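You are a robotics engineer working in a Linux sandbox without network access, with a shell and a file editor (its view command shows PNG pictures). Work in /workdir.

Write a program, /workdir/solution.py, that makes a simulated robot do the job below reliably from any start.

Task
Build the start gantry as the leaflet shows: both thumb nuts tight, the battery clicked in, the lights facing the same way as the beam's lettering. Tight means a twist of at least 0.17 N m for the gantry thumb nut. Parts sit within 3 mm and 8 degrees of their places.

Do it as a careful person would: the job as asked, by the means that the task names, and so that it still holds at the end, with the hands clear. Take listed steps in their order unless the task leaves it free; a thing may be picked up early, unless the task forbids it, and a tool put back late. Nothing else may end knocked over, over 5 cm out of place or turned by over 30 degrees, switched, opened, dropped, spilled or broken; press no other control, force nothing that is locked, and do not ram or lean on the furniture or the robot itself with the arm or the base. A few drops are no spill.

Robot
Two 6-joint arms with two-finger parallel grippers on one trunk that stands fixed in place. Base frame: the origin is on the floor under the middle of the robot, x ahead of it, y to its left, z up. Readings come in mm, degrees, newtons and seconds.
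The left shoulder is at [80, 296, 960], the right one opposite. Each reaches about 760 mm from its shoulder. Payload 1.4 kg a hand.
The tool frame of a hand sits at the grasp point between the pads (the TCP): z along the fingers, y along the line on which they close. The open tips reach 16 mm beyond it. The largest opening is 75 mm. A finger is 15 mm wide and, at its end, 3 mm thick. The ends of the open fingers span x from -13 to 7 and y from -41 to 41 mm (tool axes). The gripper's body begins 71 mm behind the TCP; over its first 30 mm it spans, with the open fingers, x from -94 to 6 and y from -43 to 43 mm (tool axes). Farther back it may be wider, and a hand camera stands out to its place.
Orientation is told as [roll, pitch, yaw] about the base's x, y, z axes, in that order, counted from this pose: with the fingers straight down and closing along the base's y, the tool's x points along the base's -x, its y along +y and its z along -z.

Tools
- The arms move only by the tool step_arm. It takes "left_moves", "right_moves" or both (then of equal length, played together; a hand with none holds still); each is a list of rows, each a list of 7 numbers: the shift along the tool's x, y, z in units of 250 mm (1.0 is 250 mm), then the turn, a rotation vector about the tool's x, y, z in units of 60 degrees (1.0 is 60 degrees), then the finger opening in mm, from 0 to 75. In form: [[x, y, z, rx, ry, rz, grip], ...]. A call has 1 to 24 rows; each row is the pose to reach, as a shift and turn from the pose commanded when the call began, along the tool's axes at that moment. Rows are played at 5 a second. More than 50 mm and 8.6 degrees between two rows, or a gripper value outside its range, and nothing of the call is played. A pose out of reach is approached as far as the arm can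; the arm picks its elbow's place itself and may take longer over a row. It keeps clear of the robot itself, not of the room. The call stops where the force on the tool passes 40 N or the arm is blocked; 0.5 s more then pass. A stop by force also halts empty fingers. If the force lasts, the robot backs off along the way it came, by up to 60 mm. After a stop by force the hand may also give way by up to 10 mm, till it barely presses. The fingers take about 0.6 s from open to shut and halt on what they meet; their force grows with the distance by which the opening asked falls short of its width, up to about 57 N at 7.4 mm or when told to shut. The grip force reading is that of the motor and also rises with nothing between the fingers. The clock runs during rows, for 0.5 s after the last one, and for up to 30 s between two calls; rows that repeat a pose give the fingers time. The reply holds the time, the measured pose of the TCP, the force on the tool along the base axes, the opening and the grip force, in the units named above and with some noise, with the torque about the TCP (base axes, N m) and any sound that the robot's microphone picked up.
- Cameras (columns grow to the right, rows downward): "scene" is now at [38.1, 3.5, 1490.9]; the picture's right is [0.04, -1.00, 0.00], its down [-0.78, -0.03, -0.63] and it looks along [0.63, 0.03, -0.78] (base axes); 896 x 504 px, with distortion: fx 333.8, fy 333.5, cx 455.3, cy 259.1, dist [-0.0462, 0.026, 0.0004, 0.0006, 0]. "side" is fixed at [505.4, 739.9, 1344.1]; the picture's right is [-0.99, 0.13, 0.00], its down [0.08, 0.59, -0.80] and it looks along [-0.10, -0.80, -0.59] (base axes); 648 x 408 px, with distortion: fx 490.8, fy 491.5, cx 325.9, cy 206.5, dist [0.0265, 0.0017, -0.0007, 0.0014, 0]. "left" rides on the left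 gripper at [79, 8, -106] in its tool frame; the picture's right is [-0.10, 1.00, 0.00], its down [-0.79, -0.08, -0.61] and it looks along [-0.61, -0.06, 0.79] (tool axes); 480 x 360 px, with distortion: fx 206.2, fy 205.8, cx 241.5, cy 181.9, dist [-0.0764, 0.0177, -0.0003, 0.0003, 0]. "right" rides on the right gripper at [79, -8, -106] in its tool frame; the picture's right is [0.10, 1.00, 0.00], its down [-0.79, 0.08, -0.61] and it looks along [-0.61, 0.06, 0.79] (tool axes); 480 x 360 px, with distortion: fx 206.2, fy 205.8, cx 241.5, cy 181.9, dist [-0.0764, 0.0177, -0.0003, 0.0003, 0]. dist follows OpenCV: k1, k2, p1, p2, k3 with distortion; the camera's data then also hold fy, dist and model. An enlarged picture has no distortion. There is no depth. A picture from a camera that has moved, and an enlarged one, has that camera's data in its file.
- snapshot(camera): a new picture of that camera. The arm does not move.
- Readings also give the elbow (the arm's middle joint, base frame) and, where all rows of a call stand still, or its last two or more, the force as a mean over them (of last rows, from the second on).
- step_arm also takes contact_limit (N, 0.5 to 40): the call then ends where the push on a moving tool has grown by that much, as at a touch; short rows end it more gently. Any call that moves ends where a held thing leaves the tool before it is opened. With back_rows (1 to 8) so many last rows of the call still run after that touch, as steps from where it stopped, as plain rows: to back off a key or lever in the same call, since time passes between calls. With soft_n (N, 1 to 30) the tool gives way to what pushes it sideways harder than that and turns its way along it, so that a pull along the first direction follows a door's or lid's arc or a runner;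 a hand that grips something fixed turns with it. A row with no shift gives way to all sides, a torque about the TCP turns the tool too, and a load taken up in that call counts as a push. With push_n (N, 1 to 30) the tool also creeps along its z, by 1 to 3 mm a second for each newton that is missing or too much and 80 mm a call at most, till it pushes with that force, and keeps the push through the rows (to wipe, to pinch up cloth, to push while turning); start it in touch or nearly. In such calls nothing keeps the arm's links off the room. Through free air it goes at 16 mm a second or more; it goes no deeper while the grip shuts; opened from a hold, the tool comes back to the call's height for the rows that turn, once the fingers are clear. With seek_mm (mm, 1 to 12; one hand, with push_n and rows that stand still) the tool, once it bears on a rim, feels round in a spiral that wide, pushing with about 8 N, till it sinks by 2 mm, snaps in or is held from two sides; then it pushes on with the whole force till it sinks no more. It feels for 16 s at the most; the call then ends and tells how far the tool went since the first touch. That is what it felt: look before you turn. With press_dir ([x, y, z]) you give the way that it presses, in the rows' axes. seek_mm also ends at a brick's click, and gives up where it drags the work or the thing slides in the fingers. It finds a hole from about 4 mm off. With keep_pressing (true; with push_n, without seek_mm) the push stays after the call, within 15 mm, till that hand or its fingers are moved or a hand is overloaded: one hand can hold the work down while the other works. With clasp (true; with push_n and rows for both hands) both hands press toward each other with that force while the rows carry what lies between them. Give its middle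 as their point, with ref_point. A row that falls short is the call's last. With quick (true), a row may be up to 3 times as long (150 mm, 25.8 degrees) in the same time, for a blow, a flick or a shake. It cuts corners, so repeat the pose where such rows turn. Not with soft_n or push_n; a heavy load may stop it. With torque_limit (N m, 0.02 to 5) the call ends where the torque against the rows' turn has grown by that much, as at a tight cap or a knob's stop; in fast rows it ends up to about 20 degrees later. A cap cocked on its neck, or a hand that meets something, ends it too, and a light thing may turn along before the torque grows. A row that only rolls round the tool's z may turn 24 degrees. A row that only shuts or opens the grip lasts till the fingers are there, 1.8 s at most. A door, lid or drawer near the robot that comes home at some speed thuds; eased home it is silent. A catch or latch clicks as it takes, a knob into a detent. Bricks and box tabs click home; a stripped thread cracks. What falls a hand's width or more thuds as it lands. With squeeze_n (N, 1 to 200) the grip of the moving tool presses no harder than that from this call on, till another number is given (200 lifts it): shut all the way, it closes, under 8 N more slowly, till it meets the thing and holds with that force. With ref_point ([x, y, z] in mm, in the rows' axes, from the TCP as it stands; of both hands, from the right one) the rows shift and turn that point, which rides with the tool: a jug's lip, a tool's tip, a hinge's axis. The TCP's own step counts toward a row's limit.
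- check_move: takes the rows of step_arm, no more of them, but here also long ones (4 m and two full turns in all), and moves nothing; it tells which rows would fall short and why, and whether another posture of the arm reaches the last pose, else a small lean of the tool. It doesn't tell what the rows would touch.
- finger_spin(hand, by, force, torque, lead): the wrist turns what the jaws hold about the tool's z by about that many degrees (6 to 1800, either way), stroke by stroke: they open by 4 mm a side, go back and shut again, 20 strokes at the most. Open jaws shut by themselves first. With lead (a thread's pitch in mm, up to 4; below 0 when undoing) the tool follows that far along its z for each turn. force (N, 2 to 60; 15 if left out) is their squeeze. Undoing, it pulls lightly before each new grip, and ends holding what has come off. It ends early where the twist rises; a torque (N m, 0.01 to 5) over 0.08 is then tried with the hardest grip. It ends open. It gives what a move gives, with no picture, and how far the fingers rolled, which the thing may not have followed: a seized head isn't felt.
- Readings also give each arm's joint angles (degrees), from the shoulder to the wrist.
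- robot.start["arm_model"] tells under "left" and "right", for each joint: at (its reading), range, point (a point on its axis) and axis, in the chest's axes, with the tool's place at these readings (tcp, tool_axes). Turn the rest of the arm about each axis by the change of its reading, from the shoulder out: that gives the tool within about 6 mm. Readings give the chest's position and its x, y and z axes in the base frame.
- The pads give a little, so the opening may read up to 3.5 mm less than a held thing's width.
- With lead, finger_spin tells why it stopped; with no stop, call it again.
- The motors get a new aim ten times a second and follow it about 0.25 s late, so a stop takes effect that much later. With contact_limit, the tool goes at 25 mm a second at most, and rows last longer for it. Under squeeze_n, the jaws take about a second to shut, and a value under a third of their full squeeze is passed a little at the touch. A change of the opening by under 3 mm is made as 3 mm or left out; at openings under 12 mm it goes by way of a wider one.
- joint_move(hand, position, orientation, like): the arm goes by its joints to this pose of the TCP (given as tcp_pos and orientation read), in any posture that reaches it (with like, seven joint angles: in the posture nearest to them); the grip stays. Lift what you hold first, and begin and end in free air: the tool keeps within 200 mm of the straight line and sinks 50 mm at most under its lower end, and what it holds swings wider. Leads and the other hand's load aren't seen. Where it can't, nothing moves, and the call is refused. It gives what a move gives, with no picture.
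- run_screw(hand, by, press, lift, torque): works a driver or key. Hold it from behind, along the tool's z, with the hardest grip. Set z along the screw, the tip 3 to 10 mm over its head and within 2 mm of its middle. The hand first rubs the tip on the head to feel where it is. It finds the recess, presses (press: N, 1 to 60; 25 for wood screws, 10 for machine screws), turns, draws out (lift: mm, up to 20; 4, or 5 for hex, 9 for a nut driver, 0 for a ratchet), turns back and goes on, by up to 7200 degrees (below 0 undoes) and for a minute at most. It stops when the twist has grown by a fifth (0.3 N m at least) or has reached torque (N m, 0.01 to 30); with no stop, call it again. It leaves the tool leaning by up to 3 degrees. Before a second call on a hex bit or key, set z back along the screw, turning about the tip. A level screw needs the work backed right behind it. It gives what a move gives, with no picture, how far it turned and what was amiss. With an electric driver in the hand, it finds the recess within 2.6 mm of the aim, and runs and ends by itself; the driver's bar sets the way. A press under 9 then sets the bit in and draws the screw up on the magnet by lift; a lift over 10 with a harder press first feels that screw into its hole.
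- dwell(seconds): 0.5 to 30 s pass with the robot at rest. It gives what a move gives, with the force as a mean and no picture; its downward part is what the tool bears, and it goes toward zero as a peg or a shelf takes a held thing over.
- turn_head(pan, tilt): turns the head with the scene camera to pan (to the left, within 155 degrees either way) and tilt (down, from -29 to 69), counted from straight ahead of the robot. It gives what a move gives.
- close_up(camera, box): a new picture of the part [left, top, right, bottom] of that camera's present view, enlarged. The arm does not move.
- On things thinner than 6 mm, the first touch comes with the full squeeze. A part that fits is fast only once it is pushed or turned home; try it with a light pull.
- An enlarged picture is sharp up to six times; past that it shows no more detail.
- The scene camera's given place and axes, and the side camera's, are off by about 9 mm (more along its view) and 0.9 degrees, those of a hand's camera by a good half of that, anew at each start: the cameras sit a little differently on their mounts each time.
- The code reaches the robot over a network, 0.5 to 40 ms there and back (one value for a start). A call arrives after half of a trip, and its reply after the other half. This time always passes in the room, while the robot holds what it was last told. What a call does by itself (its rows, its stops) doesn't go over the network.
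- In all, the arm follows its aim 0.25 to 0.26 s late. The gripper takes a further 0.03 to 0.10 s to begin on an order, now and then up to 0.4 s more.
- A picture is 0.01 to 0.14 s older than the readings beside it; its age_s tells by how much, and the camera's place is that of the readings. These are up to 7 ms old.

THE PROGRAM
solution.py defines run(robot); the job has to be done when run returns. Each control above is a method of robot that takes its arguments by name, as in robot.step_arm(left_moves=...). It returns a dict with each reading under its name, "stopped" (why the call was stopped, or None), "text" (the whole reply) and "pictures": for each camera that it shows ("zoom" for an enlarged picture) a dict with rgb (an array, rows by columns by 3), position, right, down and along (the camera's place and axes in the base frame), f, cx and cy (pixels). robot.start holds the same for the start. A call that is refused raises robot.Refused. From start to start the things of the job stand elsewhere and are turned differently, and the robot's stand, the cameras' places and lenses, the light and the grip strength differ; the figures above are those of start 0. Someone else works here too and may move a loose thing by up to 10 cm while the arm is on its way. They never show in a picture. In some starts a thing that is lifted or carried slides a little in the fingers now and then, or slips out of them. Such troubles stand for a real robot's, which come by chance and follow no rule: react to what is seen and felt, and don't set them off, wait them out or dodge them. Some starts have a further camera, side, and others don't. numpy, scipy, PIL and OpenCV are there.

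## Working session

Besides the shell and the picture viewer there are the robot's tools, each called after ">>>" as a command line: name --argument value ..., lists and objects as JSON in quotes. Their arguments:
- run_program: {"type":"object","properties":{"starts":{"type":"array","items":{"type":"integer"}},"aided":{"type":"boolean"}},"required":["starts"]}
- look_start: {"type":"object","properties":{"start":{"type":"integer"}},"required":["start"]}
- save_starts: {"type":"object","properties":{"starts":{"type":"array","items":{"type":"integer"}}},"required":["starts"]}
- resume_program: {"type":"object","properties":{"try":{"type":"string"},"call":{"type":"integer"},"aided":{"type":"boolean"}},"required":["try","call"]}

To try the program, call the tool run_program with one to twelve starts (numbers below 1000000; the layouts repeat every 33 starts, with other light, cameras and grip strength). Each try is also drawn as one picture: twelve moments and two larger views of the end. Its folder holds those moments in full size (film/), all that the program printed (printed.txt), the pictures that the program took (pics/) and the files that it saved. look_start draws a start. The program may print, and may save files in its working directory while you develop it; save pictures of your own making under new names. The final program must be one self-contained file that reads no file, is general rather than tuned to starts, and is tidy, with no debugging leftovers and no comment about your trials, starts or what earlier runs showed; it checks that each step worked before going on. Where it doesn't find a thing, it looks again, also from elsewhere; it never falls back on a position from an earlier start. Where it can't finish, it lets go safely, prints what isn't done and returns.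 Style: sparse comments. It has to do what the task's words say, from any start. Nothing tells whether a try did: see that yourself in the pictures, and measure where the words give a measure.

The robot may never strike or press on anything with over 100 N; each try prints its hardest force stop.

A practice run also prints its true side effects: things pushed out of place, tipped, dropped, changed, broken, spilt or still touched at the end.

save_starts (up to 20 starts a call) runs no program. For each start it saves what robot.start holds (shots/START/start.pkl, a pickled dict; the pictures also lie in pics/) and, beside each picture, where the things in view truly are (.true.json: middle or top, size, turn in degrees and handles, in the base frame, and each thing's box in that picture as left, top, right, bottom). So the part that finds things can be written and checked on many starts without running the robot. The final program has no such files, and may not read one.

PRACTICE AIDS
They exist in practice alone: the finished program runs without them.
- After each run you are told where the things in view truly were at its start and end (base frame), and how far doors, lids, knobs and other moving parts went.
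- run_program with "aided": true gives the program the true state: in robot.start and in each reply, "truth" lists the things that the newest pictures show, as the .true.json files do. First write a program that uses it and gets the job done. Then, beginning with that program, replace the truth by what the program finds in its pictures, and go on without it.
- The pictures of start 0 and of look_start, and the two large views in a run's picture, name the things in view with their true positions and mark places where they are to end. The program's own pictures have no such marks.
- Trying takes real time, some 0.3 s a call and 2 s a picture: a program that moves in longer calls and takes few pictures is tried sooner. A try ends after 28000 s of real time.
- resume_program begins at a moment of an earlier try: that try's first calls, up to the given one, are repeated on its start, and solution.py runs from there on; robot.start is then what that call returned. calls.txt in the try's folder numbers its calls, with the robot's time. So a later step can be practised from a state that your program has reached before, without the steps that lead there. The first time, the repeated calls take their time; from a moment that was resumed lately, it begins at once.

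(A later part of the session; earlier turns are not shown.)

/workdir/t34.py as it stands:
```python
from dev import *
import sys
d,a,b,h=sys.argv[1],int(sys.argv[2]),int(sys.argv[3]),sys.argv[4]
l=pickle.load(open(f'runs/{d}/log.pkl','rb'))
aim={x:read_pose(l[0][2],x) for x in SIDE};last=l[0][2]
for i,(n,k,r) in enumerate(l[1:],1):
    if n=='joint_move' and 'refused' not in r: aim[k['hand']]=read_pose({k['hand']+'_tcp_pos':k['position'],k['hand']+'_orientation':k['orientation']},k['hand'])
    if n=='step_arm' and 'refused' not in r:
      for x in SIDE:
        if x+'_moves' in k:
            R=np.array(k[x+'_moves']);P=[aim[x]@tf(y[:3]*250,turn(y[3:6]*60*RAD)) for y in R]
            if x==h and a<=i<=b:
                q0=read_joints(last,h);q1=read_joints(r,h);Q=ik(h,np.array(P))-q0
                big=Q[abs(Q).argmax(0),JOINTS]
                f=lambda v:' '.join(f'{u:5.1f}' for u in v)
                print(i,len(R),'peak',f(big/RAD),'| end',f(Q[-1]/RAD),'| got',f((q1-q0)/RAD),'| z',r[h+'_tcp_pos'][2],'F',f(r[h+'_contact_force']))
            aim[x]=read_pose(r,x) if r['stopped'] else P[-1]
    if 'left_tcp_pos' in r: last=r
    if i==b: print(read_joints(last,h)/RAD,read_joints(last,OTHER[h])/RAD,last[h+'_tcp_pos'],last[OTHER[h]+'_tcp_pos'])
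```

```bash
cd /workdir && grep -A14 "heard: snap" runs/027_start69/log.txt | cut -c1-150 | head -12; for s in 72 54 43 48 44; do echo "# $s"; grep -E "pressed [0-9]+ " runs/027_start$s/log.txt | cut -c1-110 | tail -7; done; python3 t34.py 027_start69 976 992 right | cut -c1-200
```

```text
 1186 [984] SAYS  ['heard: snap']
 1186 [984] pressed 27 [-0.29  0.22  0.88  0.51  0.23 -1.11] [2.0, 2.8, 9.5]
 1192 [990] == red light: right cost 1.5 tilt 30 stop None
      f404 995 t1202 right red light b0.82 c0.81 L131 [-1.2  0.8 -0.2  0.4 -0.2  0. ] id
      f405 995 t1202 right red light b0.82 c0.81 L131 [-0.9  0.8 -0.6  0.3  0.  -0. ]
      f406 998 t1205 right red light b0.81 c0.78 L135 [-0.2  1.   0.9  0.   0.  -0.1]
      f407 1000 t1206 right red light b0.76 c0.54 L136 [-0.6  0.3  0.7 -0.   0.1  0. ]
 1209 [1002] width 22.1 of 23 force 55.5
      f408 1004 t1210 right red light b0.75 c0.55 L132 [-1.4 -0.1  0.5 -0.1  0.4  0.5]
      f409 1008 t1217 right red light b0.74 c0.65 L132 [-0.  -0.6  0.2 -0.6  0.   0.2]
      f410 1009 t1217 right beam b0.70 c0.70 L212 [ 2.2 -0.   0.2  0.  -0.2  0.4]
 1217 [1009] witness merit 0.95 of 20 from [-173.44  150.32   59.44]
# 72
 1306 [1059] pressed 9 [0.03 0.34 5.32 2.25 0.06 0.33] [0.8, 0.1, 6.8]
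 1307 [1060] pressed 12 [-0.08  0.6   3.14  2.23  0.07  0.32] [1.1, 0.2, 10.2]
 1308 [1061] pressed 15 [ 0.01  1.19 -0.88  2.37 -0.06  0.23] [-1.8, 1.2, 12.7]
# 54
 1154 [897] pressed 9 [ 0.14 -0.21  5.92 -0.68 -0.52 -0.33] [-0.7, 1.0, 6.7]
 1155 [898] pressed 12 [-0.27 -0.27  5.09 -0.73 -0.46 -0.3 ] [0.6, -1.1, 11.7]
 1157 [899] pressed 15 [-0.2  -0.11  3.69 -0.85 -0.34 -0.3 ] [0.0, -0.3, 12.5]
 1158 [900] pressed 18 [-0.64 -0.55  2.49 -0.96 -0.19 -0.33] [-0.8, 0.5, 15.2]
 1159 [901] pressed 21 [-0.41 -0.95 -0.78 -1.29  0.   -0.38] [0.1, 1.4, 20.1]
# 43
 1488 [1421] pressed 9 [-0.78  0.58  5.97  1.23  0.64 -0.55] [-0.5, -0.2, 5.6]
 1489 [1422] pressed 12 [-0.59  0.76  4.4   1.38  0.73 -0.52] [-1.1, -0.5, 9.0]
 1490 [1423] pressed 15 [-0.68  1.28  3.1   1.48  0.82 -0.49] [1.3, 0.5, 14.5]
 1492 [1424] pressed 18 [-0.18  2.12 -0.51  1.91  1.07 -0.38] [-1.4, -1.4, 14.6]
# 48
 1112 [872] pressed 9 [-0.26 -0.2   5.95 -0.93  0.7   0.42] [2.0, -1.6, 8.6]
 1113 [873] pressed 12 [-0.23 -0.34  5.37 -1.    0.72  0.4 ] [-0.8, 0.4, 8.6]
 1114 [874] pressed 15 [-0.25 -0.46  3.73 -1.09  0.82  0.39] [1.0, -0.2, 12.7]
 1116 [875] pressed 18 [-0.25 -0.66  2.49 -1.21  0.93  0.36] [0.5, -0.3, 15.8]
 1117 [876] pressed 21 [-0.07 -1.29 -0.96 -1.51  1.13  0.29] [0.2, 1.1, 18.7]
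# 44
 1075 [845] pressed 9 [-0.07 -0.25  5.36 -0.52  0.7  -0.68] [2.4, -1.2, 8.9]
 1076 [846] pressed 12 [-0.27 -0.71  4.59 -0.64  0.74 -0.68] [-0.1, -0.5, 9.6]
 1078 [847] pressed 15 [-0.3  -0.62  2.83 -0.64  0.74 -0.68] [0.6, -0.3, 13.8]
 1079 [848] pressed 18 [-0.12 -0.81  1.28 -0.83  0.83 -0.7 ] [-1.3, 1.4, 14.7]
 1080 [849] pressed 21 [ 0.24 -1.37 -2.15 -1.07  0.94 -0.79] [0.1, 0.8, 19.5]
977 4 peak  -0.0   2.7   1.7   0.5   0.0   0.0 | end  -0.0   2.7   1.7   0.5   0.0   0.0 | got  -0.1   0.0   0.1  -0.0   0.0   0.0 | z 925.6 F  -0.2  -0.2   6.9
978 4 peak  -0.0   3.6   2.2   0.6   0.0   0.1 | end  -0.0   3.6   2.2   0.6   0.0   0.1 | got   0.0   0.2   0.0  -0.0  -0.0  -0.0 | z 924.1 F  -2.2  -1.2   8.9
979 4 peak  -0.0   4.5   2.8   0.7   0.0   0.1 | end  -0.0   4.5   2.8   0.7   0.0   0.1 | got  -0.0  -0.1   0.1  -0.1   0.0  -0.0 | z 924.0 F   1.4   1.2  10.1
980 4 peak  -0.0   5.4   3.3   0.8   0.0   0.1 | end   0.0   5.4   3.3   0.8   0.0   0.1 | got  -0.0   0.0   0.1  -0.1  -0.0   0.0 | z 923.5 F   3.4   2.8  12.3
981 4 peak  -0.0   6.3   3.9   0.9   0.0   0.1 | end  -0.0   6.3   3.9   0.9   0.0   0.1 | got   0.0  -0.0   0.1  -0.1   0.0  -0.0 | z 923.5 F   1.8   1.9  11.0
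982 4 peak  -0.0   7.1   4.5   1.1   0.1   0.1 | end  -0.0   7.1   4.5   1.1   0.1   0.1 | got  -0.0  -0.0   0.0   0.0  -0.0   0.0 | z 923.5 F   3.8   3.2  11.4
983 5 peak   0.0   8.0   5.0   1.2   0.1   0.1 | end  -0.0   8.0   5.0   1.2   0.1   0.1 | got   0.0  -0.0   0.5  -0.5   0.0  -0.0 | z 921.5 F   2.0   2.8   9.5
984 3 peak  -0.0   3.5   2.7   0.9   0.0   0.1 | end  -0.0   0.0  -0.0   0.0  -0.0  -0.0 | got   0.0  -0.7   0.1  -0.4   0.2   0.1 | z 926.1 F   3.6   3.2  -9.7
985 2 peak  -0.0   0.0  -0.0   0.0  -0.0  -0.0 | end  -0.0   0.0  -0.0   0.0  -0.0  -0.0 | got  -0.0  -0.9   0.0  -0.5   0.6  -0.0 | z 932.5 F   6.7   4.6  -8.3
986 2 peak  -0.0   0.0  -0.0   0.0  -0.0  -0.0 | end  -0.0   0.0  -0.0   0.0  -0.0  -0.0 | got   0.0  -4.8  -0.7  -0.5  -0.2   0.0 | z 971.3 F  -1.0  -0.9  -2.5
987 2 peak  -0.0   0.0  -0.0   0.0  -0.0  -0.0 | end  -0.0   0.0  -0.0   0.0  -0.0  -0.0 | got   0.0  -5.2  -0.1  -0.8  -0.1  -0.0 | z 1011.0 F   0.2   0.3  -0.6
988 8 peak   1.2  -3.3  -6.9   8.6  -1.4   1.9 | end   0.9  -1.9  -5.7   7.7  -0.4   0.8 | got   0.8  -9.2  -4.0   4.4  -0.7   0.7 | z 1094.4 F  -2.2  -1.6  -2.8
992 13 peak -11.3 -19.5  76.1 -53.8   3.1 -28.9 | end -10.9 -18.1  75.4 -52.8   2.0 -27.7 | got -11.0 -22.2  74.8 -56.5   3.6 -26.9 | z 882.9 F  -1.0   0.3   0.6
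[23.99 -6.91 49.59 10.07 -6.81 13.27] [ 20.17 -26.09  30.15  67.62   1.91  -2.31] [356.7, -178.6, 882.9] [233.6, 367.7, 997.7]
```

View /workdir/runs/027_start69/film.png

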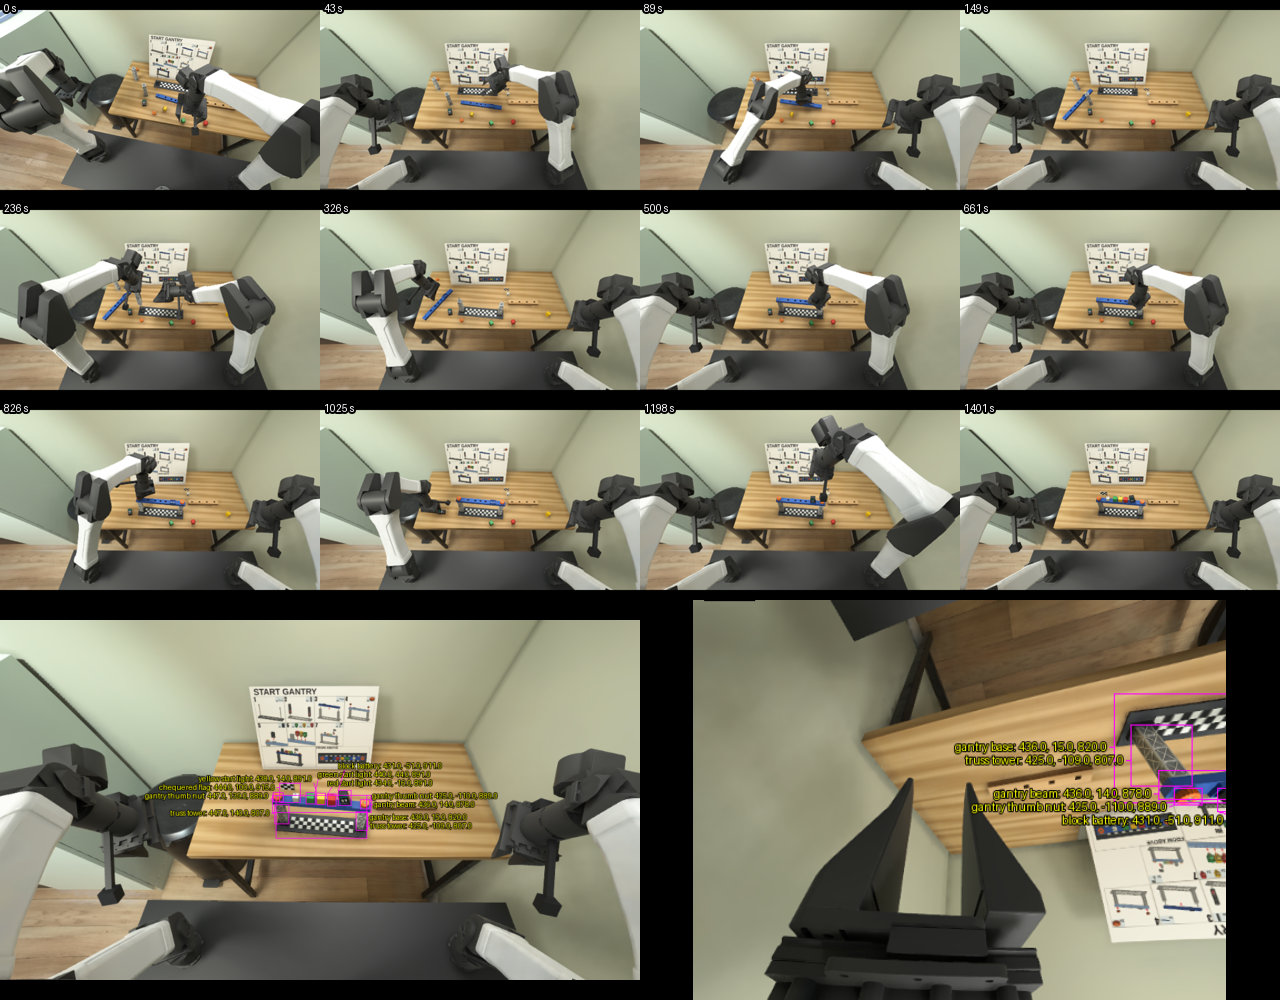

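```bash
cd /workdir; wc -l src/*; cat src/e_arm.py
```

```text
   206 src/a_geom.py
   274 src/b_shapes.py
   281 src/c_vision.py
   144 src/d_belief.py
   230 src/e_arm.py
   356 src/f_eyes.py
   314 src/g_plan.py
   408 src/h_job.py
   639 src/i_build.py
  2852 total


# ---------------------------------------------------------------- moving the arms

# By joint, backward and forward: how far it trails its command, and the least one-row pulse that moves it.
TRAIL = np.array([[0.35, 1.3, 1.25, 0.95, 0.9, 0.9], [0.35, 1.3, 0.8, 0.9, 0.9, 0.9]]) * RAD
PULSE = np.array([[1.2, 2.05, 1.9, 1.0, 1.25, 1.15], [1.2, 1.55, 1.5, 1.0, 1.25, 1.15]]) * RAD
PULSE_GAIN = np.array([0.2, 0.57, 0.63, 0.29, 0.36, 0.33])
PULSE_NOISE = np.array([0.12, 0.06, 0.07, 0.04, 0.04, 0.04]) * RAD
STIFFNESS = np.array([80, 80, 80, 10, 10, 10.0])
JOINTS = np.arange(6)
CHOICES = np.array(list(itertools.product((0, 1), repeat=6))[1:32], bool)  # the first joint is too jerky to pulse


class Trouble(Exception):
    """A step went wrong."""


class Changed(Trouble):
    """Things are not as they were planned for."""


class Stopped(Trouble):
    """The robot ended a move early."""


def play(orders, **options):
    """Plays commanded joint angles, one a row, on one arm or on both; each comes with the way in which it ends."""
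    poses = {arm: [arm.aim] for arm in orders}
    for row in zip(*(fk(arm.hand, np.array(commands)) for arm, (commands, _) in orders.items())):
        gaps = [gap(T, poses[arm][-1]) for arm, T in zip(orders, row)]
        n = max(math.ceil(max(np.linalg.norm(d[:3]) / 48, np.linalg.norm(d[3:]) / (8.3 * RAD), 1)) for d in gaps)
        for arm, d in zip(orders, gaps):
            poses[arm] += [nudged(poses[arm][-1], d * (k + 1) / n) for k in range(n)]
    count = len(poses[arm])
    for first in range(1, count, 24):
        for arm in orders:
            steps = inv(arm.aim) @ np.array(poses[arm][first:first + 24])
            options[arm.hand + '_moves'] = np.array([[*(T[:3, 3] / 250), *(rotvec(T) / (60 * RAD)), arm.grip]
                                                     for T in steps]).tolist()
        try:
            reply = arm.robot.step_arm(**options)
        except arm.robot.Refused as refusal:
            raise Trouble(f'a move was refused: {refusal}') from None
        for arm, (_, way) in orders.items():
            arm.aim = poses[arm][first:first + 24][-1]
            arm.take(reply, way if first + 24 >= count and not reply['stopped'] else None)
        if reply['stopped']:
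            for arm in orders:
                arm.aim = read_pose(reply, arm.hand)
                arm.regain()
            raise Stopped(reply['stopped'])


class Arm:
    """Moves one arm in its true joint angles, allowing for friction."""

    def __init__(self, robot, belief, hand):
        self.robot, self.belief, self.hand = robot, belief, hand
        self.aim = read_pose(robot.start, hand)
        self.grip = min(75.0, robot.start[hand + '_width'])
        self.trail, self.pulse, self.heard = TRAIL.copy(), PULSE.copy(), ''
        self.take(robot.start)

    def take(self, reply, last_way=None):
        self.reply, self.width = reply, reply[self.hand + '_width']
        self.heard += str(reply.get('heard', ''))
        self.belief.moved(self.hand, read_joints(reply, self.hand), last_way)

    @property
    def q(self):
        return self.belief.joints(self.hand)

    @property
    def read(self):
        return self.belief.read[self.hand]

    @property
    def pose(self):
        return self.belief.pose(self.hand)

    def solve(self, T):
        return ik(self.hand, inv(self.belief.local['robot']) @ T)

    def send(self, commands, last_way=None, **options):
        play({self: (commands, last_way)}, **options)

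    def regain(self):
        """Sets the commanded pose to the measured one: rows are relative, so their sum drifts from it."""
        position, orientation, like = (list(self.reply[self.hand + key])
                                       for key in ('_tcp_pos', '_orientation', '_joint angles'))
        try:
            reply = self.robot.joint_move(hand=self.hand, position=position, orientation=orientation, like=like)
        except self.robot.Refused:
            return
        self.aim = read_pose(self.reply, self.hand)
        self.take(reply)

    def fingers(self, width, **options):
        rows = 2 + round(abs(width - self.width) / 30)
        self.grip = float(width)
        self.send([self.read] * rows, **options)

    def commands(self, path, force=0.0):
        """Commands that lead the joints through these angles, and then let the push go; also the last way taken.

        On the way the tool bears up, or below 0 down, with that force."""
        commands, here, way = [], self.q, np.zeros(6)
        for q in path:
            way = np.where(way * (q - here) > 0, way + q - here, q - here)
            sense = np.clip(way / (0.25 * RAD), -1, 1)
            wanted = q - self.belief.misreading(self.hand, q, sense)
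            if force:
                wanted += jacobian(self.hand, q)[2] * force / 1000 / STIFFNESS
            commands.append(wanted + sense * self.trail[(sense > 0).astype(int), JOINTS])
            here = q
        return commands + commands[-1:] * 2 + [wanted], way

    def follow(self, corners, speed=45.0, **options):
        """Goes through these joint angles at about `speed` mm a row."""
        path = [self.q]
        for q in corners:
            d = gap(fk(self.hand, q), fk(self.hand, path[-1]))
            n = max(np.linalg.norm(d[:3]), 6 * np.linalg.norm(d[3:]) / RAD, 5 * abs(q - path[-1]).max() / RAD, 1) / speed
            path += list(np.linspace(path[-1], q, math.ceil(n) + 1)[1:])
        commands, way = self.commands(path[1:])
        self.send(commands, way, **options)
        late = np.clip((commands[-1] - self.read) * np.sign(way), -0.5 * RAD, 0.5 * RAD)
        self.trail[(way > 0).astype(int), JOINTS] += 0.15 * late * (abs(way) > 3 * RAD)
        self.trail = np.clip(self.trail, 0.4 * TRAIL, 1.8 * TRAIL)

    def path(self, poses):
        path = self.solve(np.array(poses))
        if room(path).min() < -3:
            raise Trouble(f"a pose is out of the {self.hand} arm's reach")
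        return path

    def line(self, *poses, speed=15.0, **options):
        """Takes the tool straight from pose to pose."""
        steps = [self.pose]
        for T in poses:
            start, d = steps[-1], gap(T, steps[-1])
            n = math.ceil(max(np.linalg.norm(d[:3]), 3 * np.linalg.norm(d[3:]) / RAD, 1) / speed)
            steps += [nudged(start, d * (k + 1) / n) for k in range(n)]
        self.follow(self.path(steps[1:]), **options)

    def settle(self, T, point=(0, 0, 0), across=0.8, up=1.2, tilt=1.5, yaw=1.5, tries=6, way=EZ):
        """Edges up to a pose by short pulses, which move the joints by less than they would slip.

        The tolerances hold at a point of the tool, and `up` along that way. Returns whether it was there already."""
        scale = np.diag(1 / np.array([across, across, up, tilt * RAD, tilt * RAD, yaw * RAD]))
        scale[:2, 2] = -way[:2] / way[2] / across
        for k in range(tries):
            miss = scale @ np.r_[apply(T, point) - apply(self.pose, point), gap(T, self.pose)[3:]]
            if abs(miss).max() < 1:
                return k == 0
            J = scale @ jacobian(self.hand, self.q, apply(self.pose, point))
            effect, plans = np.linalg.norm(J, axis=0), []
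            for used in CHOICES:
                step = np.zeros(6)
                A = J[:, used]
                step[used] = np.linalg.solve(A.T @ A + np.diag((0.2 * effect[used]) ** 2), A.T @ miss)
                noise = effect * (PULSE_NOISE + 0.2 * abs(step)) * used
                plans.append((((J @ step - miss) ** 2).sum() + (noise ** 2).sum(), step))
            step = min(plans, key=lambda plan: plan[0])[1]
            if abs(step).max() > 1.2 * RAD:
                self.line(T)
            else:
                self.tap(step)
        return False

    def tap(self, step):
        start, forward = self.read, (step > 0).astype(int)
        while True:
            push = np.sign(step) * (self.pulse[forward, JOINTS] + abs(step) / PULSE_GAIN)
            d = gap(fk(self.hand, start + push), self.aim)
            if abs(step).max() < 0.05 * RAD or (np.linalg.norm(d[:3]) < 46 and np.linalg.norm(d[3:]) < 8 * RAD):
                break
            step = step * 0.85
        self.send([start + push, start + step])
        short = np.clip((abs(step) - (self.read - start) * np.sign(step)) / PULSE_GAIN, -0.6 * RAD, 0.6 * RAD)
        self.pulse[forward, JOINTS] += 0.45 * short * (step != 0)
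        self.pulse = np.clip(self.pulse, 0.5 * PULSE, 2 * PULSE)

    def arc(self, point):
        """The way along which the shoulder alone moves a point of the tool, for each millimetre of height."""
        way = jacobian(self.hand, self.q, apply(self.pose, point))[:3, 1]
        return way / way[2]

    def sink(self, depth, point=(0, 0, 0)):
        """Lowers a point of the tool softly, by the shoulder alone. Returns how far it sank."""
        before = apply(self.pose, point)
        step = np.zeros(6)
        step[1] = -depth / jacobian(self.hand, self.q, before)[2, 1]
        lead = np.sign(step) * self.trail[int(depth > 0)]
        self.send([self.read + lead + step * k for k in (0.3, 0.65, 1, 1)])
        return before[2] - apply(self.pose, point)[2]

    def strain(self, force, point=(0, 0, 0), torque=(0, 0, 0)):
        """How far the commands must lead the joints for a point of the tool to push so, in N and N m."""
        J = jacobian(self.hand, self.q, apply(self.pose, point))
        return J.T @ np.r_[np.asarray(force) / 1000, torque] / STIFFNESS

    def press(self, force, point=(0, 0, 0)):
        start, lead = self.read, self.strain(-force * EZ, point)
        self.send([start + lead * k for k in (0.3, 0.6, 1, 1)])

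    def twist(self, torque, force):
        """Turns the tool clockwise with that torque beyond the wrist's friction. Returns how far it gave, in degrees."""
        start, before = self.read, self.pose
        angle = torque / STIFFNESS[5] + self.trail[1, 5]
        lead = self.solve(nudged(before, np.r_[0, 0, 0, 0, 0, -angle])) - self.q + self.strain(-force * EZ)
        self.send([start + lead] * 3)
        return -gap(self.pose, before)[5] / RAD

    def relax(self):
        self.send([self.read] * 2)

    def wiggle(self, point, radius, force):
        """Rubs a point of the tool round a widening circle, with a light push down."""
        J = jacobian(self.hand, self.q, apply(self.pose, point))[:2, 3:5]
        start, push = self.read, self.strain(-force * EZ, point)
        push[1] = max(push[1], self.pulse[1, 1] + 0.3 * RAD)
        rows = []
        for a in np.linspace(0, 6 * math.pi, 19):
            step = np.zeros(6)
            reach = self.trail[1, 3:5] + radius * (0.4 + 0.1 * a / math.pi) / np.maximum(np.linalg.norm(J, axis=0), 120)
            step[3:] = np.r_[reach * (math.cos(a), math.sin(a)), 2 * RAD * math.sin(1.5 * a)]
            rows.append(start + push + step)
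        self.send(rows + [start + push] * 2)
```

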